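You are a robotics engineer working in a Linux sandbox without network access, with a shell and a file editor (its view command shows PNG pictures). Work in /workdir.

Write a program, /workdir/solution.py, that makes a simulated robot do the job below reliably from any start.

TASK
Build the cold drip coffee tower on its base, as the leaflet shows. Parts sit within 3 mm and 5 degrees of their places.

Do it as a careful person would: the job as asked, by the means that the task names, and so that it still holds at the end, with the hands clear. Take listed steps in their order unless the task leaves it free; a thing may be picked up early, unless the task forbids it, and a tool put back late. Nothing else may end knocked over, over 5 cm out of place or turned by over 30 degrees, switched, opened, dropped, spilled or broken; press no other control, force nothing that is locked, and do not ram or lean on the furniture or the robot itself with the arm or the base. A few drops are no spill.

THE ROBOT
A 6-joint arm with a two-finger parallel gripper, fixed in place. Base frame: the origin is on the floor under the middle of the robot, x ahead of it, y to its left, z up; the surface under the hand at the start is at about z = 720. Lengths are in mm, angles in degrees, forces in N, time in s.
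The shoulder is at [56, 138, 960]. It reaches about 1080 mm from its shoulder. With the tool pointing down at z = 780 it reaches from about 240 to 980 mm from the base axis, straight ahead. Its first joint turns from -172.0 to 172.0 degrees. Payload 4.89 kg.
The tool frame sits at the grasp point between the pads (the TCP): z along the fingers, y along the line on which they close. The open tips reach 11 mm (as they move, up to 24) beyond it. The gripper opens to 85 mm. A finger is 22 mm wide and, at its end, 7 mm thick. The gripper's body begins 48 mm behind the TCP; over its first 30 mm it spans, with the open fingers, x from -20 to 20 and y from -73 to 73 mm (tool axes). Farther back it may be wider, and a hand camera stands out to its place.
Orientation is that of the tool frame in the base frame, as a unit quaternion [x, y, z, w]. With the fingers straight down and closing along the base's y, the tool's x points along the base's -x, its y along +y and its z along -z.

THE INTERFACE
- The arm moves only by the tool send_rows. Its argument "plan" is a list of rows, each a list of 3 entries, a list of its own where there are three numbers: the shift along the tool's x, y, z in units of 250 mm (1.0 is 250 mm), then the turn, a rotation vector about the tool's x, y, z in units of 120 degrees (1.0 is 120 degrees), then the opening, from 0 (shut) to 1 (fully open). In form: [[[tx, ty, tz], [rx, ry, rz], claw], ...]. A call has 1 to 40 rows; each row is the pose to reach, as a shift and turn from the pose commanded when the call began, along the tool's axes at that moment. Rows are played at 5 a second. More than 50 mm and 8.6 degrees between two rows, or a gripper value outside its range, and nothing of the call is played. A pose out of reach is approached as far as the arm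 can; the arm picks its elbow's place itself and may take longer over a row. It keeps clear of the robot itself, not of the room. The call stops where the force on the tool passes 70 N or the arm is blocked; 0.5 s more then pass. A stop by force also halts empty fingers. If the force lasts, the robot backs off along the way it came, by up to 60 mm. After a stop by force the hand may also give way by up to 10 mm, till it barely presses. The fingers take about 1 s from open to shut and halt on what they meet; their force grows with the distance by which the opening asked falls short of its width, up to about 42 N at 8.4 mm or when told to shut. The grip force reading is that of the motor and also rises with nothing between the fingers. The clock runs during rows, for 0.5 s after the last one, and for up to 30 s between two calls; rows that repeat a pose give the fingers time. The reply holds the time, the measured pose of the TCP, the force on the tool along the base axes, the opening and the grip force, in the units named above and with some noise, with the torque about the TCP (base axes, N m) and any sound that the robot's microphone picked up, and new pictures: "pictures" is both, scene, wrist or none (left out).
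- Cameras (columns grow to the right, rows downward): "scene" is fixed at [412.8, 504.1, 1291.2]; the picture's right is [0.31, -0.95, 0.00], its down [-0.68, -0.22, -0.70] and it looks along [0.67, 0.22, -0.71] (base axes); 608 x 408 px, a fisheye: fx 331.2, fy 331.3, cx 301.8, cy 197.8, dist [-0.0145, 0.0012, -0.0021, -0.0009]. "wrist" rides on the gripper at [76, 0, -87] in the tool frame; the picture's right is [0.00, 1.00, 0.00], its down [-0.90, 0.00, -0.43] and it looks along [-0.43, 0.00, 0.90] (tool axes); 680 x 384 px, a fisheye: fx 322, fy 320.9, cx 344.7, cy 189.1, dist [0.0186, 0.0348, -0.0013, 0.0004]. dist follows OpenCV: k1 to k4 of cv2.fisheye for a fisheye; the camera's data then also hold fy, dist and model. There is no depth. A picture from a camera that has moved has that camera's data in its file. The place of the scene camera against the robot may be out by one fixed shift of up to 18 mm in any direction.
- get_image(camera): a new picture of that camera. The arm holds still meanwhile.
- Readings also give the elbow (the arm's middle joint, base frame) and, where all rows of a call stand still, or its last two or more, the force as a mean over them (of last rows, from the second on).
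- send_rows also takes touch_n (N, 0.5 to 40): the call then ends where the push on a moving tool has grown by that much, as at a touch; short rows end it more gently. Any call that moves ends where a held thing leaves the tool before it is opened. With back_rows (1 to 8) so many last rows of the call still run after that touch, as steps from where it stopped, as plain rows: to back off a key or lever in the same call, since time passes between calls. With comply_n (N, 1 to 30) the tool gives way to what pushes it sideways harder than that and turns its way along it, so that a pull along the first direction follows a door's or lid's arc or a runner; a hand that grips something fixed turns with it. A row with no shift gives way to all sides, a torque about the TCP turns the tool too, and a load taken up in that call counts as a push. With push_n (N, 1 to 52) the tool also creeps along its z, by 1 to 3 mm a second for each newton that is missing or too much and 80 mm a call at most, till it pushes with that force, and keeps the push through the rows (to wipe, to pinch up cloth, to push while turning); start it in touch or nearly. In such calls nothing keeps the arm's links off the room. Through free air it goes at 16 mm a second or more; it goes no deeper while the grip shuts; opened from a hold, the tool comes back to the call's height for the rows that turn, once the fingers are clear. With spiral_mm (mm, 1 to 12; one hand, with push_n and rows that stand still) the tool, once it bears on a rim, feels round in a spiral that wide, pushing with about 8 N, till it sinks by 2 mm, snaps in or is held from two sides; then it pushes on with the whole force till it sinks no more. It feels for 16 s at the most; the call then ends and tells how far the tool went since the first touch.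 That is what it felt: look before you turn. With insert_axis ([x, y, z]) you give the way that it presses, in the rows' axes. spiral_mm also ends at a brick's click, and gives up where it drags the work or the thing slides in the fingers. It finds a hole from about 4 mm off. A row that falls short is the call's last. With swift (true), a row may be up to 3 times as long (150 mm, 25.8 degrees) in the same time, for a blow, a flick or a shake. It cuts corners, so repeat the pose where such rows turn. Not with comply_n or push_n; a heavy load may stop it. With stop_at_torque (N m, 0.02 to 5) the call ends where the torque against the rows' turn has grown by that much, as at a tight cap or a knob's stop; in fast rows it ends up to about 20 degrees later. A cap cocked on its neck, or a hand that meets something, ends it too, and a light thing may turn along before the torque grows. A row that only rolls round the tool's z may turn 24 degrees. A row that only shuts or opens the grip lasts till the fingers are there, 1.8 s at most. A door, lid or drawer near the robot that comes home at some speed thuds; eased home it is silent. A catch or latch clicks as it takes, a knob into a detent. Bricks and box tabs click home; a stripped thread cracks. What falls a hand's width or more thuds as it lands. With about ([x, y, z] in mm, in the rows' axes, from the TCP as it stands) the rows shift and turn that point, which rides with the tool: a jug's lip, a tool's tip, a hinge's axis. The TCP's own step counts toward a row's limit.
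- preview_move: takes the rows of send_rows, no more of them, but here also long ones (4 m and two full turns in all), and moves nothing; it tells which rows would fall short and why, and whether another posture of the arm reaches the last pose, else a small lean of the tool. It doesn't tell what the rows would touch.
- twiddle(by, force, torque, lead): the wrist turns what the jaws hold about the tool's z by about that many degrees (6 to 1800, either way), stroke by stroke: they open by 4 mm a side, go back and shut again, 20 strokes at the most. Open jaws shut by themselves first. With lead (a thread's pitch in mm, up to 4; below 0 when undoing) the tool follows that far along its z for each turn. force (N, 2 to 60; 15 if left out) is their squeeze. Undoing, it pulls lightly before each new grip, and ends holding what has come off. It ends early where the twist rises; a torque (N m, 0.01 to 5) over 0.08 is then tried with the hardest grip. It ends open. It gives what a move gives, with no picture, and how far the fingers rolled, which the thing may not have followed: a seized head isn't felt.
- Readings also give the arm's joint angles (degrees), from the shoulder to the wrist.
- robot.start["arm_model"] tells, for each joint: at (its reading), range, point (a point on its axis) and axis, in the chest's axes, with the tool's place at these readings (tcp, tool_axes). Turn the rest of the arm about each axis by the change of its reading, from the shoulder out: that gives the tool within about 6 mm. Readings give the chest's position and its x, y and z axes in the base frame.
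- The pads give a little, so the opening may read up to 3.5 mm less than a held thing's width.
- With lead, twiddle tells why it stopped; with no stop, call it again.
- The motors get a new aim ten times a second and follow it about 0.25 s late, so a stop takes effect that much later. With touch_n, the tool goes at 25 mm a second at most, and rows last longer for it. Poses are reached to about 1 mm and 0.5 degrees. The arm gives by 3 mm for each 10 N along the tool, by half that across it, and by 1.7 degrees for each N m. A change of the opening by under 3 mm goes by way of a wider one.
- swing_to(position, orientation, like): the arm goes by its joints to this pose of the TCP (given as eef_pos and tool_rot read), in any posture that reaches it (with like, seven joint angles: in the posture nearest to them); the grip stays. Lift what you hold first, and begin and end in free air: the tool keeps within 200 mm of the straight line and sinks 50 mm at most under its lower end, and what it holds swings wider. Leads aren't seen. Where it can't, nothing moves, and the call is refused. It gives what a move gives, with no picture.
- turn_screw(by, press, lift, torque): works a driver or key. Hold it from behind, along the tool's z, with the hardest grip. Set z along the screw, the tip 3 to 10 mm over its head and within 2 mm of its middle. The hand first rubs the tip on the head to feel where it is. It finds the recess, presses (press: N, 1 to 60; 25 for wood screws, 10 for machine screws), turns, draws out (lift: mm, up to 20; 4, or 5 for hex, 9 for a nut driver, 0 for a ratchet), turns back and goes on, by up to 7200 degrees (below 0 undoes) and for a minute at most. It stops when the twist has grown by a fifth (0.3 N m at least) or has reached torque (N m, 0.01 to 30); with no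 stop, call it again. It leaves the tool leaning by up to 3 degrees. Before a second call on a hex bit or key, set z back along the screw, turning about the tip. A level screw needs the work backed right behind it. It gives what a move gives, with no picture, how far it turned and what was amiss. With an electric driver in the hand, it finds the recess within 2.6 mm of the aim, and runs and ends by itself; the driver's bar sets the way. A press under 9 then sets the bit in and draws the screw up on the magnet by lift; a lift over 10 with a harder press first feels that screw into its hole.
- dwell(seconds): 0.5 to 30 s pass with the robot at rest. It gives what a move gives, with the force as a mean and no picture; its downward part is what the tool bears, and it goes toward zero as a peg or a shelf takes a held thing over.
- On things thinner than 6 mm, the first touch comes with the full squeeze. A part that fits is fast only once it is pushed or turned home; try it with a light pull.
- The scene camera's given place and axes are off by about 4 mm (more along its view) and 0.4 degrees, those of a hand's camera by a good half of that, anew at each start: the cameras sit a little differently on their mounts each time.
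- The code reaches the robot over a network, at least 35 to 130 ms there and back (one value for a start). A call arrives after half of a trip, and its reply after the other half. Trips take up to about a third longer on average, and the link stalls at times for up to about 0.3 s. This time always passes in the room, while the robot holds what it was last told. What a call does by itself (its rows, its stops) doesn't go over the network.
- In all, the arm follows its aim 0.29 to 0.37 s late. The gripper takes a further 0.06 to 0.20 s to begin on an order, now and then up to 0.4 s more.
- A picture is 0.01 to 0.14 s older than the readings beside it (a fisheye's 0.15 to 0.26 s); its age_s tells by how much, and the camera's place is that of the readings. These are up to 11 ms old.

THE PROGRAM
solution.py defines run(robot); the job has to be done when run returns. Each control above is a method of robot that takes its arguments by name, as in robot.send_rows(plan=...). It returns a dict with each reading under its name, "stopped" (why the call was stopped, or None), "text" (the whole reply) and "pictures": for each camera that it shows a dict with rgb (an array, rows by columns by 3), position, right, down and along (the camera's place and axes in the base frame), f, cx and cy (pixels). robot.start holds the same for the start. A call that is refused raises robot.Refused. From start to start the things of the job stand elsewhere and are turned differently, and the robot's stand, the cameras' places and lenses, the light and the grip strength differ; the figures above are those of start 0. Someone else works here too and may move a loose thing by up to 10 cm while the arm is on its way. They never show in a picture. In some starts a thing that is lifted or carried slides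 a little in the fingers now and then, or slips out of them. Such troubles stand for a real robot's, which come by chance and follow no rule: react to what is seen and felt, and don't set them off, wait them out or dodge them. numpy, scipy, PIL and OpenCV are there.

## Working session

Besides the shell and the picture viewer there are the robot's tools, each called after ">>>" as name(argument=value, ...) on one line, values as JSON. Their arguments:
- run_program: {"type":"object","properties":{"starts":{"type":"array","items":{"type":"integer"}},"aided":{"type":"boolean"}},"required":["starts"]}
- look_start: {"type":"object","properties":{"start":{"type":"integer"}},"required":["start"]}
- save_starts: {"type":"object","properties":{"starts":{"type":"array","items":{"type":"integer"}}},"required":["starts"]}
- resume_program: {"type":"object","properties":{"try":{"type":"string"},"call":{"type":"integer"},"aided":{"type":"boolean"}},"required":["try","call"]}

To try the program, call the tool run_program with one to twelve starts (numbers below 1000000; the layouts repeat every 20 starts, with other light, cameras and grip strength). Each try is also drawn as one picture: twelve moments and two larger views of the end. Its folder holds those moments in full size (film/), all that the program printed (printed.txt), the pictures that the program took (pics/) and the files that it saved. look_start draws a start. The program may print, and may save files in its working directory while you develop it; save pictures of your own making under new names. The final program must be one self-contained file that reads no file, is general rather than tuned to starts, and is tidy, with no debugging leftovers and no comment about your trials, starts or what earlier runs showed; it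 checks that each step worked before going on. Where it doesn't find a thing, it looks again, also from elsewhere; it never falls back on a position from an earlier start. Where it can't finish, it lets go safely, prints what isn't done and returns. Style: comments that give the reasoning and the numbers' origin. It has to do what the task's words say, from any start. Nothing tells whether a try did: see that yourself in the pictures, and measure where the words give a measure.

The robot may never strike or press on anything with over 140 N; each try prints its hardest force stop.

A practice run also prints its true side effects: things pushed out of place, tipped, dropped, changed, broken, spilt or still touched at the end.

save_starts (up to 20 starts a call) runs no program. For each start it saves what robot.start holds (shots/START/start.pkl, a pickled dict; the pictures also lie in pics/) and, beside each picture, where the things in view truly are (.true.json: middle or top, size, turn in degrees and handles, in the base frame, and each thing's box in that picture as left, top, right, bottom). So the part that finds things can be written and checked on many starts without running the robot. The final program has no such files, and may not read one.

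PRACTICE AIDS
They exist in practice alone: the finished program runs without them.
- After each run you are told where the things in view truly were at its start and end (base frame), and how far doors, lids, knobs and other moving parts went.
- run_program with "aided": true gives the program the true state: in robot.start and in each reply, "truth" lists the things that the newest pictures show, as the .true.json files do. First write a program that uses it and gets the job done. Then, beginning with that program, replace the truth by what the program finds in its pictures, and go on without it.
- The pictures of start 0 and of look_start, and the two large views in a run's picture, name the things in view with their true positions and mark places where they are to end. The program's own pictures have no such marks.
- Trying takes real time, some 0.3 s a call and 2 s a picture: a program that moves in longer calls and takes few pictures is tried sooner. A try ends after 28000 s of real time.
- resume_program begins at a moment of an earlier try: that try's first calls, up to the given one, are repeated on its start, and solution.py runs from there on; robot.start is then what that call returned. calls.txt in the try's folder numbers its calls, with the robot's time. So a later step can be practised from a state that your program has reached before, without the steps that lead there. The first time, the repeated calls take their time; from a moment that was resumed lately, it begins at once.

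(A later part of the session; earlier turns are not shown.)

```bash
cd /workdir && cat src/e_task.py | grep -v '# DEV$' | sed -n 1,470p
```

```text
# ---------------------------------------------------------------- how things rest

POSTS = (PALE_POST, DARK_POST)
PEGGED = (*POSTS, VALVE)  # these stand on a pin or in a hole, where they may lean
# The two circles (height on the axis, radius) that a part rolls on when it lies on its side.
ROLLS_ON = {VALVE: ((26, 9.8), (74, 7.3)), SPREADER: ((3, 21.8), (39, 4.8)),
            PALE_POST: ((0, 8.3), (88, 8.3)), DARK_POST: ((0, 8.3), (100, 8.3)),
            GLASS: ((0, 28.5), (66, 28.5)), CHAMBER: ((14, 26), (76, 26)), RESERVOIR: ((13, 31), (74, 31))}
# These two are top-heavy on their spouts, and may come to lean on spout and shoulder.
LEANS_ON = {CHAMBER: [((0, 16.4), (14, 26))], RESERVOIR: [((0, 16.4), (12.5, 31))]}


def standing(place, lean=25):
    return place[2, 2] > np.cos(np.radians(lean))


def centred(shape, place):
    """The same way of resting, with the thing's middle over the origin."""
    return shifted(place, -apply(place, shape.middle()) * (1, 1, 0))


def lying(shape, circles, levels):
    """A part on its side with its axis toward x and two of its circles resting at these levels."""
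    (z1, r1), (z2, r2) = circles
    slope = np.arctan((r2 - r1) / (z2 - z1)) + np.arcsin((levels[1] - levels[0]) / (z2 - z1))
    height = levels[0] + r1 * np.cos(slope) - z1 * np.sin(slope)
    return centred(shape, pose(height * UP, turn('y', 90 - np.degrees(slope))))


def flat(shape):
    return lying(shape, ROLLS_ON[shape], (0, 0))


def rests(shape, table):
    """The ways in which a loose thing may rest, the usual one first. Either end of the valve or
    a post may lie on the rack. A post may reach up to the rack's pins or the base too, or stand
    aslant, wedged on a pin or leaning on its neighbours."""
    feet = {DECK: (RAIL_TOP, 0), VALVE: (), PALE_POST: (RACK_TOP, 0), DARK_POST: (RACK_TOP, 0)}.get(shape, (0,))
    levels = table + np.array([0] + [RACK_TOP] * (shape in PEGGED) + [BASE_TOP] * (shape in POSTS))
    aslant = [pose((table + RACK_TOP + 4) * UP, turn('y', lean)) for lean in (14, 28, 43, 60) if shape in POSTS]
    return ([pose((table + z) * UP) for z in feet] + [centred(shape, place) for place in aslant]
            + [lying(shape, ROLLS_ON[shape], pair) for pair in product(levels, repeat=2) if shape in ROLLS_ON]
            + [lying(shape, circles, (table, table)) for circles in LEANS_ON.get(shape, ())])


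def turns(shape, rest):
    """The turns about the vertical that make a resting thing look different."""
    if shape in (BASE, DECK, RACK):
        return np.arange(-90, 90, 2)
    if shape is FULL_RACK:
        return np.arange(0, 360, 1.5)
    return np.arange(0, 360, 6) if shape is PUMP or not standing(rest, 10) else (0,)


def footing(shape, place):
    """The frame that a resting thing turns and tips about: at its foot, or its lowest point."""
    if standing(place):
        return pose(place[:3, 3])
    points = apply(place, shape.hull())
    return pose(points[points[:, 2].argmin()], turn('z', heading(place[:3, 2])))


def fit_fallen(views, shape, place, apart_from):
    """Pull a part that has fallen over onto the edges, from a rough place."""
    grid, frame, steep = {0: (-4, 4, 2), 1: (-4, 4, 2)}, pose(place[:3, 3]), standing(place, 65)
    if shape in POSTS:  # its pin is placed best, and it may rest in ways between those tried
        sway = (-9, 9, 3) if steep else (-3, 3, 1.5)
        grid, frame = {0: (-2, 2, 1), 1: (-2, 2, 1), 3: sway, 4: sway}, place @ pose(105 * UP)
    place = nudged(place, search(views, shape, place, grid, frame, apart_from), frame)
    rises = shape in POSTS and len(views) > 1  # it takes two views to tell a height
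    place = refine(views, shape, place, (2, 2, rises, 2 * steep, 2, 3), footing(shape, place), None, apart_from)
    if shape is GLASS:  # its outline is the same from both ends, but its floor is thick
        ends = place, place @ pose(shape.height() * UP, turn('x', 180))
        return max(ends, key=lambda end: agreement(views, GLASS_FLOOR, end, apart_from))
    return place


def around(part, reach):
    """A window of the worktop round a part."""
    x, y = part.middle()[:2]
    return x - reach, y - reach, x + reach, y + reach


# ---------------------------------------------------------------- grips and seats

# width: what the pads close on. tip: height of the fingertips on the standing part.
# bite: how far above the fingertips the hold's middle lies.
Grip = namedtuple('Grip', 'width tip bite')
GRIPS = {GLASS: Grip(56.6, 38, 14), CORK: Grip(58.6, 5.5, 5), CHAMBER: Grip(51.6, 48, 14),
         SPREADER: Grip(9.4, 22, 9), RESERVOIR: Grip(62, 46, 14), LID: Grip(18, 14.5, 7),
         VALVE: Grip(14.5, 61.5, 7), PALE_POST: Grip(17, 62, 13), DARK_POST: Grip(17, 72, 14),
         # A deck is wider than the hand opens: one finger goes into its middle hole, where its
         # corners bear 13.5 from the centre, and the other onto a long side, 52.5 from it.
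         DECK: Grip(39, -4, 9)}
# Where along its axis a lying part may be taken, nearest to its balance first.
ACROSS = {GLASS: (33, 12, 54), CHAMBER: (44, 25, 65), RESERVOIR: (43, 24, 63),
          PALE_POST: (50, 65, 35, 78, 20, 8), DARK_POST: (50, 65, 35, 78, 20, 92, 8)}
YAWS = np.arange(0, 360, 15)
OVER_TABLE = 1  # the fingertips' height when they take what lies flat
HOVER = 105  # from this far above a grip, the camera has the part in the middle of its picture


def lying_grip(part, width, along, yaw, pitch, aside=0, depth=12):
    """The tool with its pads on a lying part's axis, so far along it, and their lowest corner so
    deep under it, but over the table, both as it lies and when it is laid flat. At a yaw of 0 the
    camera looks from foot to top."""
    middle = apply(part.pose, along * UP)
    height = min(middle[2] - part.hull()[:, 2].min(), apply(flat(part.shape), along * UP)[2])
    depth = min(height - OVER_TABLE, depth)
    sin, cos = np.sin(np.radians(abs(pitch))), np.cos(np.radians(pitch))
    across = min(depth / (sin + 1e-9), 22) / 2  # 22: a finger's width
    contact = (aside - np.sign(pitch) * (11 - across), 0, tip_reach(width) - (depth - across * sin) / cos)
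    return pose(middle, down(heading(part.pose[:3, 2]) + yaw, pitch)) @ pose(np.negative(contact))


def grips(part, table):
    """Ways to take a part that is to be set upright, best first: each a width, and poses of
    the tool that hold the part alike."""
    width, tip, bite = GRIPS[part.shape]
    if not standing(part.pose):
        # The fingers lean toward the part's foot, so the hand leans as far to stand it up.
        # A yaw of 0 shows the camera the part's side, the other one only its top.
        for yaw, pitch in (0, 45), (0, 35), (0, 62), (180, -45), (180, -35):
            yield width, [lying_grip(part, width, tip + bite, yaw, pitch)]
        return
    tip = max(tip, table + OVER_TABLE - part.pose[2, 3])
    holds = [(width, [0], YAWS)]  # with the offsets of the hold's middle from the part's
    if part.shape is DECK:  # by a long side, or else by an end, which is 10 mm farther out
        holds = [(width, (33, -33), (0, 180)), (width + 10, (38, -38), (90, 270))]
    for (width, offsets, yaws), pitch in product(holds, (0, -8, 8, -16, 16, -26, 26, -38, 38)):
        lean = np.radians(abs(pitch))
        height = tip + bite * np.cos(lean) + 11 * np.sin(lean)  # 11: half a finger
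        for offset in offsets:
            tool = pose((0, offset, height), down(0, pitch)) @ pose((0, 0, bite - tip_reach(width)))
            yield width, [part.pose @ pose(rotation=turn('z', yaw)) @ tool for yaw in yaws]


def flat_grips(part):
    """Ways to take a lying part that stays lying: across it, or else by its two ends. A shallow
    grip keeps the fingers above a board that it lies on or has rolled against."""
    (width, tip, bite), length = GRIPS[part.shape], part.shape.height()
    ways = [(width, along, 0, 0, depth) for depth in ((12, 3.5) if part.shape in ACROSS else (12,))
            for along in ACROSS.get(part.shape, [tip + bite])]
    if part.shape is VALVE:
        ways += [(9.4, 11, 0, 0, 12)]  # by its needle
        ways += [(length, length / 2, 90, aside, 12) for aside in (0, 4, -4)]
    for pitch, (width, along, yaw, aside, depth), flip in product((0, -20, 20, -35, 35), ways, (0, 180)):
        if not (pitch and aside):
            yield width, [lying_grip(part, width, along, yaw + flip, pitch, aside, depth)]


class Seat:
    """Where a part belongs: at a point of another part, or on the shoulders of four posts."""

    def __init__(self, supports, point):
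        self.supports, self.point = supports, point
        self.entry = supports[0].shape.height() - point[2]  # how deep the part goes in

    @property
    def pose(self):
        points = np.array([apply(thing.pose, self.point) for thing in self.supports])
        if len(points) == 1:
            return pose(points[0])
        spokes = (points - points.mean(0))[:, :2] @ (1, 1j)
        yaw = np.angle(spokes @ np.conj(np.array(CORNERS) @ (1, 1j)), deg=True)
        return pose(points.mean(0), turn('z', yaw))

    def tools(self, hold):
        """The poses of the tool that put a part, held like this, on the seat."""
        yaws = YAWS if len(self.supports) == 1 else (0, 180)
        return [self.pose @ pose(rotation=turn('z', yaw)) @ inverse(hold) for yaw in yaws]

    def touched(self):
        """The support that the hand may come as near to as the part's grip brings it."""
        return self.supports if len(self.supports) == 1 else []


class Spot:
    """A place to leave a part at for a while: on the table, or where it was taken from."""
    supports, entry = (), 14  # as deep as the rack's pins go

    def __init__(self, shape, place):
        self.pose, self.yaws = place, YAWS if len(turns(shape, place)) == 1 else (0,)

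    def tools(self, hold):
        return [self.pose @ pose(rotation=turn('z', yaw)) @ inverse(hold) for yaw in self.yaws]

    def touched(self):
        return []


# room: the least gap to other things, at the part and at its seat.
Plan = namedtuple('Plan', 'room tool width opening')


class Stuck(Exception):
    """The job can't go on."""


class Setback(Stuck):
    """A step went wrong in a way that another try may mend."""


class Lost(Setback):
    """A part is not where it was thought to be."""


class Hemmed(Setback):
    """Other things leave the hand no room to take a part."""


# ---------------------------------------------------------------- the job

WORKTOP = (120, -220, 1080, 820)  # the part of the table that the arm reaches
ALL_ROUND = (-110, 0, 110)  # turns of the hand that put the camera on three sides of a thing
FINE = 9  # poses along a way are checked this far apart, so no finger skips the 10 mm of a deck
LOOSE = (CORK, SPREADER, CHAMBER, RESERVOIR, GLASS, LID, VALVE)
# Agreements: the bare table gives up to 0.2, a part in plain sight 0.5 to 0.85.
FAINT, LIKELY, SURE = 0.2, 0.3, 0.42


class Builder:
    def __init__(self, robot):
        self.arm, self.camera = Arm(robot), Camera(robot.start)
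        self.table = 720.0  # as the task gives it, until the fingers have felt it
        self.base = self.rack = self.socket = self.rails = None
        self.fixtures, self.loose, self.built, self.first_views = [], [], [], []
        self.held = self.hold = self.width = None  # the part in the hand, its pose and its width there
        self.latest = self.origin = None  # the part that the hand last went for, and where that was
        self.knocks = 0

    def things(self, *apart_from):
        return [t for t in self.fixtures + self.loose + self.built if t not in apart_from]

    # ---- moving

    def room(self, tools):
        load = None if self.held is None else apply(self.hold, self.held.shape.hull())
        return self.arm.room(tools, max(self.arm.width, self.arm.opening), self.things(self.held), self.table, load)

    def raised(self, tool, level):
        """The pose lifted to this level, and moved in or out as far as the arm's reach asks."""
        tool = shifted(tool, (level - tool[2, 3]) * UP)
        inward = unit((self.arm.shoulder - tool[:3, 3]) * (1, 1, 0))
        options = (shifted(tool, pull * inward) for pull in sorted(range(-200, 300, 25), key=abs))
        return next((t for t in options if self.arm.links(t) is not None), tool)

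    def check_grip(self):
        """Shut fingers close further as soon as the part has left them."""
        if self.held is not None:
            self.held.pose = self.arm.tool @ self.hold
            if abs(self.arm.width - self.width + 1) > 5:
                self.held = None
                raise Lost('it slipped out of the fingers')

    def go(self, *poses, step=48):
        """Move. A knock means that things are not as they seem: look again, and go slowly
        from then on. A second one ends the job."""
        arrived = self.arm.move(*poses, step=min(step, 12) if self.knocks else step)
        self.check_grip()
        if self.arm.reply['stopped']:
            self.knocks += 1
            raise (Lost if self.knocks == 1 else Stuck)('the arm met something unforeseen')
        if not arrived:
            raise Setback('the arm did not get there')

    def travel(self, goal):
        """Go to a pose in free air, by the lowest way that keeps clear of everything."""
        def reached(way):  # the arm may stand just outside the reach that its model allows
            return list(dropwhile(lambda t: self.arm.links(t) is None, self.arm.path([start, *way], FINE))) or way

        start = self.arm.aim
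        # A way needs no more room than its ends have, but it never leads into anything.
        wanted = min(20, self.room(reached([start, goal])[:1]) - 1, max(self.room([goal]) - 1, 0))
        level, tight = max(start[2, 3], goal[2, 3]), []
        for rise in (None, 0, 35, 70, 110, 160, 220, 290):
            way = [goal] if rise is None else [self.raised(start, level + rise), self.raised(goal, level + rise), goal]
            gap = self.room(reached(way))
            if gap < max(wanted, 0):
                tight.append((gap, way))
            elif self.arm.reaches(way):
                return self.go(*way, step=48 if gap > 8 else 24)
        for gap, way in sorted(tight, key=lambda entry: -entry[0]):
            if gap > min(wanted, 0) and self.arm.reaches(way):
                return self.go(*way, step=24)
        raise Setback('the arm has no free way')

    def rise(self, height):
        """Straight up, and gently for the first 25 mm."""
        start = self.arm.aim
        self.go(*[shifted(start, h * UP) for h in (25, height) if h <= height], step=25)

    def back_off(self):
        """Draw the empty hand up out of whatever it is in, and open it."""
        for _ in range(5):
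            if self.arm.room([self.arm.aim], 85, self.things(), self.table) > 10:
                break
            self.arm.move(shifted(self.arm.aim, 30 * UP), step=25)
        self.arm.grip(85)

    def look(self):
        reply = self.arm.picture()
        self.check_grip()
        view = View(self.camera, reply, self.things())
        return view

    def look_from(self, tool):
        """A view from this pose, or from as little above it as the things round it allow."""
        options = (self.raised(tool, tool[2, 3] + rise) for rise in range(0, 300, 20))
        self.travel(next((t for t in options if self.room([t]) > 15), tool))
        return self.look()

    def look_down(self, thing, height, yaws):
        """Views with the hand so high over a thing, turned from straight ahead by these angles."""
        point = np.r_[thing.middle()[:2], thing.hull()[:, 2].min() + height]
        ahead = self.arm.plane(pose(point, down(0)))
        return [self.look_from(pose(point, down(ahead + yaw))) for yaw in yaws]

    # ---- finding

    def survey(self, turned):
        """Views of the whole worktop from two arcs, 380 mm above it."""
        self.arm.opening, views = 85, []
        for radius, bearing in (400, 0), (400, 36), (400, 68), (690, 57), (690, 36), (690, 15), (690, -6):
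            eye = self.arm.shoulder * (1, 1, 0) + turn('z', bearing + turned) @ (radius, 0, self.table + 380)
            axes = down(bearing + turned, 10)
            views.append(self.look_from(pose(eye - axes @ self.camera.mount[:3, 3], axes)))
        return views

    def candidates(self, chart, shape, ways=None, apart_from=()):
        """Places in the chart's window that look like the shape resting in one of these ways,
        by default its usual one. Gives (agreement, pose), best first."""
        found, views = [], chart.views
        for rest in ways or rests(shape, self.table)[:1]:
            yaws = turns(shape, rest)
            if standing(rest, 10) or shape is VALVE:
                spread = (2, 2, 0, 0, 2 * (shape is VALVE), 3 * (len(yaws) > 1))
                for place in chart.matches(shape, rest, yaws, 8):
                    place = refine(views, shape, place, spread, footing(shape, place), None, apart_from)
                    found.append((agreement(views, shape, place, apart_from), place))
                continue
            # What has fallen over looks much the same turned round, so each sector of turns has its
            # say. Any straight edge passes for one of its sides: edges seen at first don't count.
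            for sector in np.array_split(yaws, 6):
                for place in chart.matches(shape, rest, sector, 3):
                    place = fit_fallen(views, shape, place, apart_from)
                    score = agreement(views, shape, place, apart_from)
                    if score > FAINT:
                        score -= max(agreement(self.first_views, shape, place), 0)
                        if shape in POSTS:  # a pin in plain sight is marked 0.7
                            score += 0.3 * (chart.marked(shape, place) - 0.7) - 0.15 * self.floats(shape, place, apart_from)
                        found.append((score, place))
        return sorted(found, key=lambda entry: -entry[0])

    def floats(self, shape, place, apart_from):
        """Whether a fallen post is sunk in the table, or has a half that rests on nothing known.
        A steep one may be held by its foot alone."""
        halves = np.split(apply(place, np.outer(np.linspace(0, 100, 26), UP)), 2)[:2 - standing(place, 40)]
        gaps = [min(half[:, 2].min() - self.table, *(t.distance(half).min() for t in self.things(*apart_from)))
                for half in halves]
        return max(gaps) > shape.girth() + 2.5 or apply(place, shape.hull())[:, 2].min() < self.table - 2

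    def taken(self, shape, place, apart_from=()):
        """Whether another known thing stands at this place. A part that fell over may have
        pushed a light one aside, so a fifth of it may reach into that one's old place; the tower
        gives no way, though."""
        if standing(place, 10):
            core, others = place[:3, 3] + np.outer(np.arange(3, 40, 6), UP), self.things(self.rails, *apart_from)
            others = [t for t in others if not (t is self.rack and shape in POSTS)]  # its pins go into them
            return any(t.distance(core).min() < 1 for t in others)
        axis = np.outer(np.arange(3, shape.height(), 3), UP)
        core, flesh = apply(place, axis), -shape.distance(axis)
        others = [t for t in self.things(*apart_from) if t.shape is not PUMP or shape is VALVE]  # only it looks like one
        return (any((t.distance(core) < 1).mean() > 0.2 * (shape is not VALVE) for t in others)
                or any((t.distance(core) < flesh - 8).any() for t in self.built))

    def take_stock(self):
        """Find everything, with more views from elsewhere as long as something is missing."""
        for turned in (0, -12, 12):
            with suppress(Setback):
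                views = self.survey(turned)
                self.first_views = self.first_views or views[:]
                self.focus(views)
                if self.find_kit(views) and self.calibrate(views) and self.find_kit(views):
                    break
        else:
            raise Stuck('the base, the decks and the rack were not all found')
        views += self.sort_posts()
        # The valve may hide behind the posts; it lies too low to be in the way, so it can wait.
        if self.find_loose(views) - {VALVE}:
            views += self.survey(turned + 8)
            self.find_loose(views)
        for score, place in self.candidates(Chart(views, around(self.rack, 260), 1.5, 50), PUMP):
            if score > LIKELY and not self.taken(PUMP, place):
                self.fixtures.append(Thing(PUMP, place))
        self.measure(self.base, self.look_down(self.base, 125, (90, -90)))

    def focus(self, views):
        """The views only fall on each other if the camera's height on its mount is right to about
        4 mm. Take the height at which a deck shows best."""
        def sharpness(error):
            self.camera.correct(error)
            return max((score for score, _ in self.candidates(Chart(views, WORKTOP, 2, 130), DECK)), default=0)

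        for view in views:
            view.screen([])
        self.camera.correct(max(np.outer((0, -4, 4, -8, 8, -12, 12), (0, 0, 1, 0, 0, 0)), key=sharpness))

    def find_kit(self, views):
        """Enter the base, the decks and the posts, with what holds them and the leaflets behind."""
        for view in views:
            view.screen([])
        chart = Chart(views, WORKTOP, 2, 130)
        found = [entry for shape, count in ((BASE, 1), (FULL_RACK, 1), (DECK, 2))
                 for entry in self.candidates(chart, shape)[:count]]
        if len(found) < 4 or min(score for score, _ in found) < LIKELY:
            return False
        base, rack, *decks = (place for _, place in found)
        # The decks lie in a row on two rails, and the leaflet leans back 28 degrees behind them.
        middle = (decks[0][:3, 3] + decks[1][:3, 3]) / 2
        row = pose((*middle[:2], self.table), decks[0][:3, :3])
        if row[:3, 1] @ (middle - self.arm.shoulder) < 0:
            row = row @ pose(rotation=turn('z', 180))
        foot = row @ pose((0, 68, 0))
        sheets = foot @ pose(rotation=turn('x', -28))
        change = search(views, LEAFLETS, sheets, {0: (-90, 90, 4), 1: (-30, 30, 2.5), 5: (-8, 8, 1)}, foot)
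        self.base, self.rack, self.rails = Thing(BASE, base), Thing(RACK, rack), Thing(RAILS, row)
        self.socket = Thing(SOCKET, rack @ pose((*RACK_SOCKET, 0)))
        self.fixtures = [self.socket, self.rack, self.rails, Thing(LEAFLETS, nudged(sheets, change, foot))]
        self.loose = [Thing(DECK, place) for place in decks]
        self.loose += [Thing(DARK_POST, rack @ pose((*slot, RACK_TOP))) for slot in RACK_SLOTS]
        self.built = [self.base]
        for view in views:
            view.screen(self.things())
        return True

    def find_loose(self, views):
        """Enter the small parts, the clearest first; gives the shapes that were not found."""
        self.loose = [t for t in self.loose if t.shape not in LOOSE]
        chart, missing = Chart(views, WORKTOP, 2, 90), set(LOOSE)
        found = [(score, shape, place) for shape in LOOSE for score, place in self.candidates(chart, shape)]
        for score, shape, place in sorted(found, key=lambda entry: -entry[0]):
            if shape in missing and score > LIKELY and not self.taken(shape, place):
                self.loose.append(Thing(shape, place))
                missing.remove(shape)
        return missing

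    def calibrate(self, views):
        """The camera's mount is a few mm out, the fits less than one. Views of a deck from three
        sides and two heights show by how much, once the fingers have felt how high it lies.
        False if the views can't be brought to agree."""
        decks = [t for t in self.loose if t.shape is DECK]
        deck = min(decks, key=lambda t: np.linalg.norm(t.pose[:3, 3] - self.arm.shoulder))
        close = [self.look_down(deck, height, [yaw])[0]
                 for yaw, height in ((-120, 150), (-120, 70), (0, 70), (0, 150), (120, 150), (120, 70))]
        tips = [deck.pose @ pose((0, 0, DECK.height() + tip_reach(85)), down(yaw)) for yaw in (90, -90)]
        tool = self.best_of(tips, 85, [deck])[1]
        self.travel(shifted(tool, 35 * UP))
        felt = self.arm.feel(shifted(tool, -15 * UP))
        error = self.arm.tool[2, 3] - tool[2, 3]
        self.rise(50)
        if not felt:
            return False
        if abs(error) > 1.5:  # a touch tells the height to about 1 mm
            self.table += error
            for thing in self.things():
                thing.pose = shifted(thing.pose, error * UP)
        calibrate(self.camera, views + close, decks)
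```

```bash
cd /workdir && cat src/e_task.py | grep -v '# DEV$' | sed -n 471,950p
```

```text
        return all(agreement([view], DECK, deck.pose, [deck]) > FAINT for view in close)

    def sort_posts(self):
        """Tell the four pale posts from the dark ones by their shoulders, which are 12 mm lower."""
        views = self.look_down(self.rack, 175, (100, 0, -100))
        self.measure(self.rack, views)
        self.socket.pose = self.rack.pose @ pose((*RACK_SOCKET, 0))
        posts = [t for t in self.loose if t.shape in POSTS]
        for post, slot in zip(posts, RACK_SLOTS):
            post.pose = self.rack.pose @ pose((*slot, RACK_TOP))
        paleness = [agreement(views, PALE_POST, t.pose, [t]) - agreement(views, DARK_POST, t.pose, [t]) for t in posts]
        for k in np.argsort(paleness)[4:]:
            posts[k].shape = PALE_POST
        return views

    def measure(self, thing, views, least=SURE):
        """Fit a thing closely; False, and no change, if the pictures don't show it there."""
        leans = thing.shape in PEGGED and standing(thing.pose)
        tips, spins = leans or not standing(thing.pose), len(turns(thing.shape, thing.pose)) > 1
        grid = {k: (-4, 4, 1) for k in (0, 1)} | {k: (-8, 8, 2) for k in (3, 4) if leans}
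        small, large = (1, 1, 0, 0.2 * leans, 0.2 * tips, spins), (1.5, 1.5, 0, 3 * leans, 3 * tips, 2 * spins)
        if thing.shape in POSTS and not standing(thing.pose, 10):  # what it rests on is only a guess
            small = large = (2, 2, 3, 2 * leans, 3, 2)
        score, fit = follow(views, thing, thing.pose, footing(thing.shape, thing.pose), small, large, grid)
        if score >= SURE:
            thing.pose = fit
        return score >= least

    def spot(self, part, views, reach, ways):
        """Find a part within reach of its last place, resting in one of these ways."""
        for score, place in self.candidates(Chart(views, around(part, reach), 1, 90), part.shape, ways, [part]):
            if not self.taken(part.shape, place, [part]):
                if score > SURE - 0.04:
                    part.pose = place
                    return True
                break
        return False

    def racked(self):
        """The rack and all that stands on it."""
        parts = [t for t in self.loose if t.shape in PEGGED and standing(t.pose)]
        return [self.rack, self.socket] + [t for t in parts if self.rack.distance(t.pose[None, :3, 3])[0] < 3]

    def relocate(self, thing):
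        """Find the tower or the rack that a thing belongs to again, in case it was moved."""
        group = self.built if thing in self.built else self.racked()
        board = [t for t in group if t.shape in (BASE, DECK, RACK)][-1]
        views = self.look_down(board, 220, (70, -70))
        chart = Chart(views, around(board, 125), 1.5, 130)
        score, place = max(self.candidates(chart, board.shape, [centred(board.shape, board.pose)], group),
                           key=lambda entry: entry[0], default=(0, None))
        if score < SURE:
            raise Setback(f'the {board.shape.name} is not seen')
        move = place @ inverse(board.pose)
        for member in group:
            member.pose = move @ member.pose
        for view in views:
            view.screen(self.things())
        return views

    def guesses(self, part):
        """Places where a lost part may be: round its last one, and then wherever the worktop
        shows something like it that was not there at first."""
        shape, known = part.shape, [t for t in self.things() if t.shape not in (RACK, LEAFLETS)]
        for turned in (None, 0, -12, 12):
            if turned is None:
                chart = Chart(self.look_down(part, 260, ALL_ROUND), around(part, 200), 1.5, 90)
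            else:
                chart = Chart(self.survey(turned), WORKTOP, 2.5, 90)
                for view, earlier in zip(chart.views, self.first_views):
                    view.keep_news(earlier, known, self.table)
            found = self.candidates(chart, shape, rests(shape, self.table))
            least = LIKELY if turned is None else FAINT
            found = [Thing(shape, place) for score, place in found if score > least and not self.taken(shape, place)]
            for _ in range(3):
                if found:
                    yield found[0].pose
                    found = [t for t in found if np.linalg.norm(t.middle() - found[0].middle()) > 30]

    def seek(self, part):
        """Find a lost part: on the rack if it came from there, else by a close look at each guess."""
        ways, last = rests(part.shape, self.table), part.middle()
        part.pose = self.origin
        if part in self.racked() and self.measure(part, self.relocate(part)):
            return
        part.pose = shifted(ways[0], last * (1, 1, 0))
        self.loose.remove(part)
        try:
            for part.pose in self.guesses(part):
                with suppress(Setback):
                    views = self.look_down(part, 170, ALL_ROUND)
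                    if self.spot(part, views, 40, ways):
                        break
            else:
                raise Stuck(f'the {part.shape.name} is nowhere to be seen')
        finally:
            self.loose.append(part)
        # It may have pushed its neighbours, or someone has moved them.
        for other in self.loose[:-1] + [t for t in self.fixtures if t.shape is PUMP]:
            if other.distance(part.hull()).min() < 90 and not self.measure(other, views):
                self.find_again(other, views)

    # ---- taking

    def best_of(self, tools, width, apart_from=()):
        """Of poses to come down on, the one with most room, as (room, pose). 12 mm are room
        enough; then the one with the wrist nearest to the middle of its roll is best. Reach is
        kept spare for the corrections that closer looks will bring."""
        tools = sorted(tools, key=lambda t: abs(self.arm.stance(t)[6]))
        best = (-np.inf, tools[0])
        for tool in tools:
            for heights in (0, HOVER), np.arange(0, HOVER + FINE, FINE):  # the ends alone rule most out
                way = [shifted(tool, height * UP) for height in heights]
                gap = self.arm.room(way, width, self.things(*apart_from), self.table, spare=5)
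                if gap <= best[0] + 1:
                    break
            else:
                best = gap, tool
            if gap >= 12:
                break
        return best

    def plan(self, part, seat):
        """The first way to take a part that has 5 mm of room both there and at its seat, or
        else the one that has most."""
        best = Plan(0, None, None, None)
        ways = grips(part, self.table) if standing(seat.pose) else flat_grips(part)
        for (width, tools), spare in product(ways, (16, 8)):
            opening = min(width + spare, 85)
            gap, tool = self.best_of(tools, opening, [part])
            if gap > best.room + 0.5:
                gap = min(gap, self.best_of(seat.tools(inverse(tool) @ part.pose), width + 7, [part, *seat.touched()])[0])
                if gap > best.room + 0.5:
                    best = Plan(gap, tool, width, opening)
            if best.room >= 5:
                break
        return best

    def find_again(self, part, views):
        """Whether a part is still there, or as near as someone may have moved it."""
        stands = standing(part.pose)
        if stands and (part in self.racked() or part.pose[2, 3] > self.table + RAIL_TOP + 1):
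            return self.measure(part, views)
        if stands or part.shape is VALVE:
            return self.spot(part, views, 125, [rest for rest in rests(part.shape, self.table) if standing(rest) == stands])
        return self.measure(part, views, LIKELY)  # one view can't tell how a fallen part lies, only confirm it

    def approach(self, part, seat):
        """Bring the open fingers just above the part; gives the plan to grip it by."""
        for _ in range(5):
            plan = self.plan(part, seat)
            if plan.tool is None:
                raise Hemmed('the hand has no room to take it there')
            relative = inverse(part.pose) @ plan.tool
            hover, self.arm.opening = shifted(plan.tool, HOVER * UP), 85  # open fingers hide least
            if self.room([hover]) < min(plan.room, 10):
                self.arm.grip(plan.opening)
            self.travel(hover)
            views = [self.look()]
            if not self.find_again(part, views):
                raise Lost('it is not where it was')
            if np.abs(apply(part.pose @ relative, (0, 0, -60)) - apply(plan.tool, (0, 0, -60))).max() > 5:
                continue
            # Look again from just above it: that is more exact, and it may have been moved.
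            above = part.hull()[:, 2].max() + 14 - apply(plan.tool, (0, 0, tip_reach(plan.opening)))[2]
            self.arm.opening = plan.opening
            self.go(shifted(part.pose @ relative, above * UP), step=30)
            views.append(self.look())
            if self.measure(part, views[1:], least=LIKELY) and self.measure(part, views):
                self.go(shifted(part.pose @ relative, above * UP))
                return plan._replace(tool=part.pose @ relative)
            self.go(hover)
        raise Lost('it is not seen clearly')

    def take(self, part, seat):
        self.latest, self.origin = part, part.pose
        _, tool, width, opening = self.approach(part, seat)
        if self.arm.feel(tool) and self.arm.tool[2, 3] > tool[2, 3] + 2:
            self.rise(HOVER)
            raise Lost('the fingers met something')
        at = self.arm.tool
        self.arm.grip(0)
        if not width - 5 < self.arm.width < width + 2:
            self.arm.grip(opening)
            self.rise(HOVER)
            raise Lost('the fingers did not close on it')
        # The pads centre the part between them, and a deck's hole centres it on the finger too.
        miss = (inverse(at) @ tool)[:3, 3] * (part.shape is not DECK, 0, 1)
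        self.held, self.hold, self.width, self.origin = part, pose(miss) @ inverse(tool) @ part.pose, width, part.pose
        self.rise(HOVER)

    # ---- placing

    def check_hold(self):
        """Look how the part sits in the fingers, where it may have slid; gives the view."""
        view, part = self.look(), self.held
        pads = view.tool @ pose((0, 0, tip_reach(self.width) - GRIPS[part.shape].bite))
        wide = part.shape is DECK
        score, place = follow([view], part, view.tool @ self.hold, pads,
                              (0.5, 0.4 + wide, 0.3, 0.3, 0.5, wide), (1.5, 0.4 + wide, 4, 0.5 + 2 * wide, 4, 2 * wide),
                              {0: (-6, 6, 1), 2: (-3, 14, 1), 4: (-16, 16, 2)})
        if score >= LIKELY:
            self.hold = inverse(view.tool) @ place
        return view

    def viewpoint(self, goal, seat):
        """A pose near the seat from which the camera sees it past the part in the hand."""
        ahead, aside = unit(-goal[:3, 0] * (1, 1, 0)), goal[:3, 1]
        options = []
        for lift, forward, side in product((45, 90), (0, 35, 70), (0, 70, -70, 115, -115)):
            tool = shifted(goal, (seat.entry + lift) * UP + forward * ahead + side * aside)
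            screens = [t for t in self.things(self.held) if not t.shape.clear] + [Thing(self.held.shape, tool @ self.hold)]
            sight = Sight(self.camera, tool, self.arm.width, screens)
            seen = sum(len(sight.edges(t.shape, t.pose, [t])[0]) for t in seat.supports)
            options.append((seen / np.sqrt(np.linalg.norm(sight.eye[:3, 3] - seat.pose[:3, 3])), tool))
        options.sort(key=lambda entry: -entry[0])
        return next((tool for _, tool in options if self.room([tool]) > 15), shifted(goal, HOVER * UP))

    def insert(self, goal, seat, tries):
        """Lower the part to the goal. Where it lands on a rim, lift it and try the likeliest
        spot beside that one: chamfers and play catch about 1.2 mm, the aim is good to 0.8."""
        def caught(offset):
            return np.exp(-(np.linalg.norm(spots - offset, axis=1) / 1.2) ** 4)

        # A harder push helps a pin along its chamfer. The shallow plugs of the cork and the lid
        # have none, and would only be tilted in the fingers; the hard table is met slowly too.
        entry = seat.entry
        pushes = ((3, 4), (8, 4)) if seat.supports and entry > 8 else ((3, 1.2),)
        spots = np.array(list(product(np.linspace(-4, 4, 21), np.linspace(-4, 4, 21), [0])))
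        belief = np.exp(-np.linalg.norm(spots, axis=1) / 0.8)
        for _ in range(tries):
            offset = max(spots, key=lambda spot: belief @ caught(spot))
            self.go(shifted(goal, offset + (entry + 5) * UP), step=15)
            for force, step in pushes:
                felt = self.arm.feel(shifted(goal, offset - 6 * UP), force, step)
                self.check_grip()
                miss = self.arm.tool[:3, 3] - goal[:3, 3]
                if miss[2] < 1:
                    break
            if felt and miss[2] < min(entry / 2, 4):
                return True
            belief *= 1 - 0.85 * caught(miss * (1, 1, 0))
            self.go(shifted(goal, offset + (entry + 5) * UP), step=15)
        return False

    def release(self):
        """Open just enough, and draw the hand straight up."""
        self.held = None
        self.arm.grip(min(self.width + 7, 85))
        self.rise(HOVER - 15)
        self.arm.grip(85)

    def put(self, seat):
        """Set the part in the hand on a seat or a spot, and let go."""
        part = self.held
        for tries in (3, 6, 9) if seat.supports else (3,):
            gap, goal = self.best_of(seat.tools(self.hold), self.width + 7, [part, *seat.touched()])
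            if gap < 0:
                raise Setback('the hand has no room to set it down')
            turned = inverse(seat.pose) @ goal @ self.hold
            if seat.supports:
                self.travel(self.viewpoint(goal, seat))
                view = self.check_hold()
                if not any([self.measure(support, [view], LIKELY) for support in seat.supports]):
                    self.relocate(seat.supports[0])
            self.travel(shifted(seat.pose @ turned @ inverse(self.hold), (seat.entry + 22) * UP))
            self.check_hold()
            if self.insert(seat.pose @ turned @ inverse(self.hold), seat, tries):
                part.pose = seat.pose @ turned
                return self.release()
            self.rise(25)
        raise Setback('it does not go in')

    def inspect(self, part, seat):
        """Measure a part on its seat from two sides, which tells its height too."""
        part.pose, spins = seat.pose, part.shape is DECK
        views, tool = [self.look()], self.arm.aim
        yaw = wrap(heading(tool[:3, 1]) - 90 - self.arm.plane(tool))
        views += self.look_down(part, tool[2, 3] - seat.pose[2, 3], [yaw - np.copysign(110, yaw)])
        score, fit = follow(views, part, seat.pose, seat.pose, (1, 1, 0, 0.2, 0.2, spins), (1.5, 1.5, 3, 3, 3, 2 * spins),
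                            {0: (-4, 4, 1), 1: (-4, 4, 1), 2: (0, 8, 2)})
        if score < LIKELY:
            raise Lost('it is not seen on its seat')
        part.pose = fit
        if np.linalg.norm(fit[:3, 3] - seat.pose[:3, 3]) > 3 or angle_between(fit[:3, 2], UP) > 5:
            raise Setback('it does not sit right')

    # ---- making room, and standing up what lies

    def clearings(self, part, upright):
        """Spots for a part to stand or lie at on the table before the rails, with plenty of
        room round them, the nearest first."""
        points = [apply(self.rails.pose, (x, y, 0)) for x in range(-300, 151, 75) for y in range(-420, -119, 75)]
        points = [p for p in points if min(t.distance(p[None] + 8 * UP)[0] for t in self.things(part)) > 85]
        points.sort(key=lambda point: np.linalg.norm(point - part.middle()))
        if upright:
            return [Spot(part.shape, pose(point)) for point in points]
        yaws = heading(part.pose[:3, 2]) + np.array(sorted(wrap(YAWS[::3]), key=abs))
        return [Spot(part.shape, pose(point, turn('z', yaw)) @ flat(part.shape)) for point, yaw in product(points, yaws)]

    def set_down(self):
        """Leave the part in the hand where it stood before, or else in a clearing."""
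        part = self.held
        spots = [Spot(part.shape, self.origin)] if standing(self.origin, 10) else []
        spots += self.clearings(part, standing(self.origin))
        for spot in islice((s for s in spots if self.best_of(s.tools(self.hold), self.width + 7, [part])[0] > 0), 4):
            try:
                return self.put(spot)
            except Setback:
                if self.held is None:
                    raise
        raise Stuck(f'there is no room to set the {part.shape.name} down')

    def make_room(self, part):
        """Move the nearest standing part that may be in the hand's way to a clearing."""
        gaps = {t: t.distance(part.hull()).min() for t in self.loose
                if t is not part and t.shape not in (DECK, VALVE) and standing(t.pose)}
        for other in sorted((t for t in gaps if gaps[t] < 90), key=gaps.get):
            for spot in [s for s in self.clearings(other, True) if part.distance(s.pose[None, :3, 3])[0] > 130][:3]:
                if self.plan(other, spot).tool is not None:
                    self.take(other, spot)
                    return self.put(spot)
        raise Lost('nothing that is in its way can be moved')

    def lay_aside(self, part):
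        """Move a lying part that is hemmed in to where the hand can take it to stand it up."""
        def roomy(spot):
            ways = grips(Thing(part.shape, spot.pose), self.table)
            return any(self.best_of(tools, width + 16, [part])[0] >= 12 for width, tools in ways)

        for spot in islice(filter(roomy, self.clearings(part, False)), 10):
            if self.plan(part, spot).tool is not None:
                self.take(part, spot)
                return self.put(spot)

    def stand_up(self, part):
        """Stand a lying part up with the hand leaning, to take it anew from straight above:
        the valve in the rack's socket, a post on a free pin, anything else on the table."""
        if part.shape is VALVE:
            stands = [Seat([self.socket], (0, 0, SOCKET.height() - 25))]  # 25: up to its collar
        elif part.shape in POSTS:
            stands = [Seat([self.rack], (*slot, RACK_TOP)) for slot in RACK_SLOTS]
            stands = [seat for seat in stands if not self.taken(part.shape, seat.pose, [part, self.rack])]
        else:
            stands = self.clearings(part, True)
        if all(self.plan(part, stand).room < 5 for stand in stands[:4]):
            self.lay_aside(part)
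        if not stands:
            raise Stuck(f'there is no room to stand the {part.shape.name} up')
        stand = max(stands[:4], key=lambda stand: min(self.plan(part, stand).room, 5))
        self.take(part, stand)
        self.put(stand)

    # ---- building

    def next_part(self, shape):
        """Of like parts, the one that the growing tower would hem in most goes first, and one
        that lies goes last, when fewer stand round it."""
        def rank(part):
            tools, tower = next(grips(part, self.table))[1], [Thing(TOWER, self.base.pose)]
            return not standing(part.pose, 65), max(self.arm.room([tool], 85, tower, -np.inf) for tool in tools)

        if not any(t.shape is shape for t in self.loose):
            self.origin = pose(self.socket.pose[:3, 3] - 50 * UP)  # unknown; the valve lies near the rack
            self.loose.append(Thing(shape, self.origin))
            self.seek(self.loose[-1])
        return min((t for t in self.loose if t.shape is shape), key=rank)

    def fit(self, shape, seat):
        """Bring a part to its seat, with new tries after setbacks."""
        part, trouble, arrived = self.next_part(shape), None, False
        for _ in range(25):
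            try:
                if self.held is not None:
                    self.set_down()
                elif arrived:  # also when it slipped just over the seat: it may have dropped in
                    self.inspect(part, seat)
                    self.loose.remove(part)
                    self.built.append(part)
                    return part
                elif trouble is Lost:
                    self.seek(self.latest)
                    part, trouble = self.next_part(shape), None
                elif trouble is Hemmed:
                    trouble = None
                    self.make_room(part)
                elif not standing(part.pose):
                    self.stand_up(part)
                else:
                    self.take(part, seat)
                    self.put(seat)
            except Setback as setback:
                print(f'{shape.name}: {setback}; trying again')
                trouble = Lost if trouble is Lost else type(setback)
                if self.held is None:
                    self.back_off()
            arrived = not arrived and apart(part.pose, seat.pose) < 10
        raise Stuck(f'the {shape.name} could not be fitted')

    def build(self):
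        """The leaflet's steps. Each seat is where the part's foot comes to lie on its support."""
        self.take_stock()
        base = self.base
        glass = self.fit(GLASS, Seat([base], (0, 0, RECESS_FLOOR)))
        self.fit(CORK, Seat([glass], (0, 0, 66 - 6.7)))  # its plug goes into the glass
        pale = [self.fit(PALE_POST, Seat([base], (*corner, BASE_TOP))) for corner in CORNERS]
        deck = self.fit(DECK, Seat(pale, (0, 0, 88)))
        chamber = self.fit(CHAMBER, Seat([deck], (0, 0, 10 - 14)))  # its spout goes through the deck
        self.fit(SPREADER, Seat([chamber], (0, 0, 49)))  # on the coffee
        dark = [self.fit(DARK_POST, Seat([post], (0, 0, 88 + 10))) for post in pale]  # on the deck
        deck = self.fit(DECK, Seat(dark, (0, 0, 100)))
        reservoir = self.fit(RESERVOIR, Seat([deck], (0, 0, 10 - 12)))
        self.fit(VALVE, Seat([reservoir], (0, 0, 17 - 25)))  # its collar on the reservoir's floor
        self.fit(LID, Seat([reservoir], (0, 0, 74 - 6)))

    def withdraw(self):
        """Leave the hand empty and clear of everything. What it holds is set down in
        a free place, or else straight down till it rests."""
        with suppress(Stuck):
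            if self.held is not None:
                self.set_down()
        with suppress(Stuck):
            if self.held is not None:
                any(self.arm.feel(shifted(self.arm.aim, -150 * UP)) for _ in range(3))
                self.release()
        self.back_off()


STEPS = (['catch glass', 'cork ring'] + 4 * ['pale post'] + ['lower deck', 'coffee chamber', 'drip spreader']
         + 4 * ['dark post'] + ['upper deck', 'reservoir', 'valve', 'lid'])


def run(robot):
    builder = Builder(robot)
    try:
        builder.build()
        print('The tower is built.')
    except (Stuck, robot.Refused) as problem:
        print(f"Stopped: {problem}. Not fitted: {', '.join(STEPS[len(builder.built[1:]):])}.")
    with suppress(robot.Refused):
        builder.withdraw()
```

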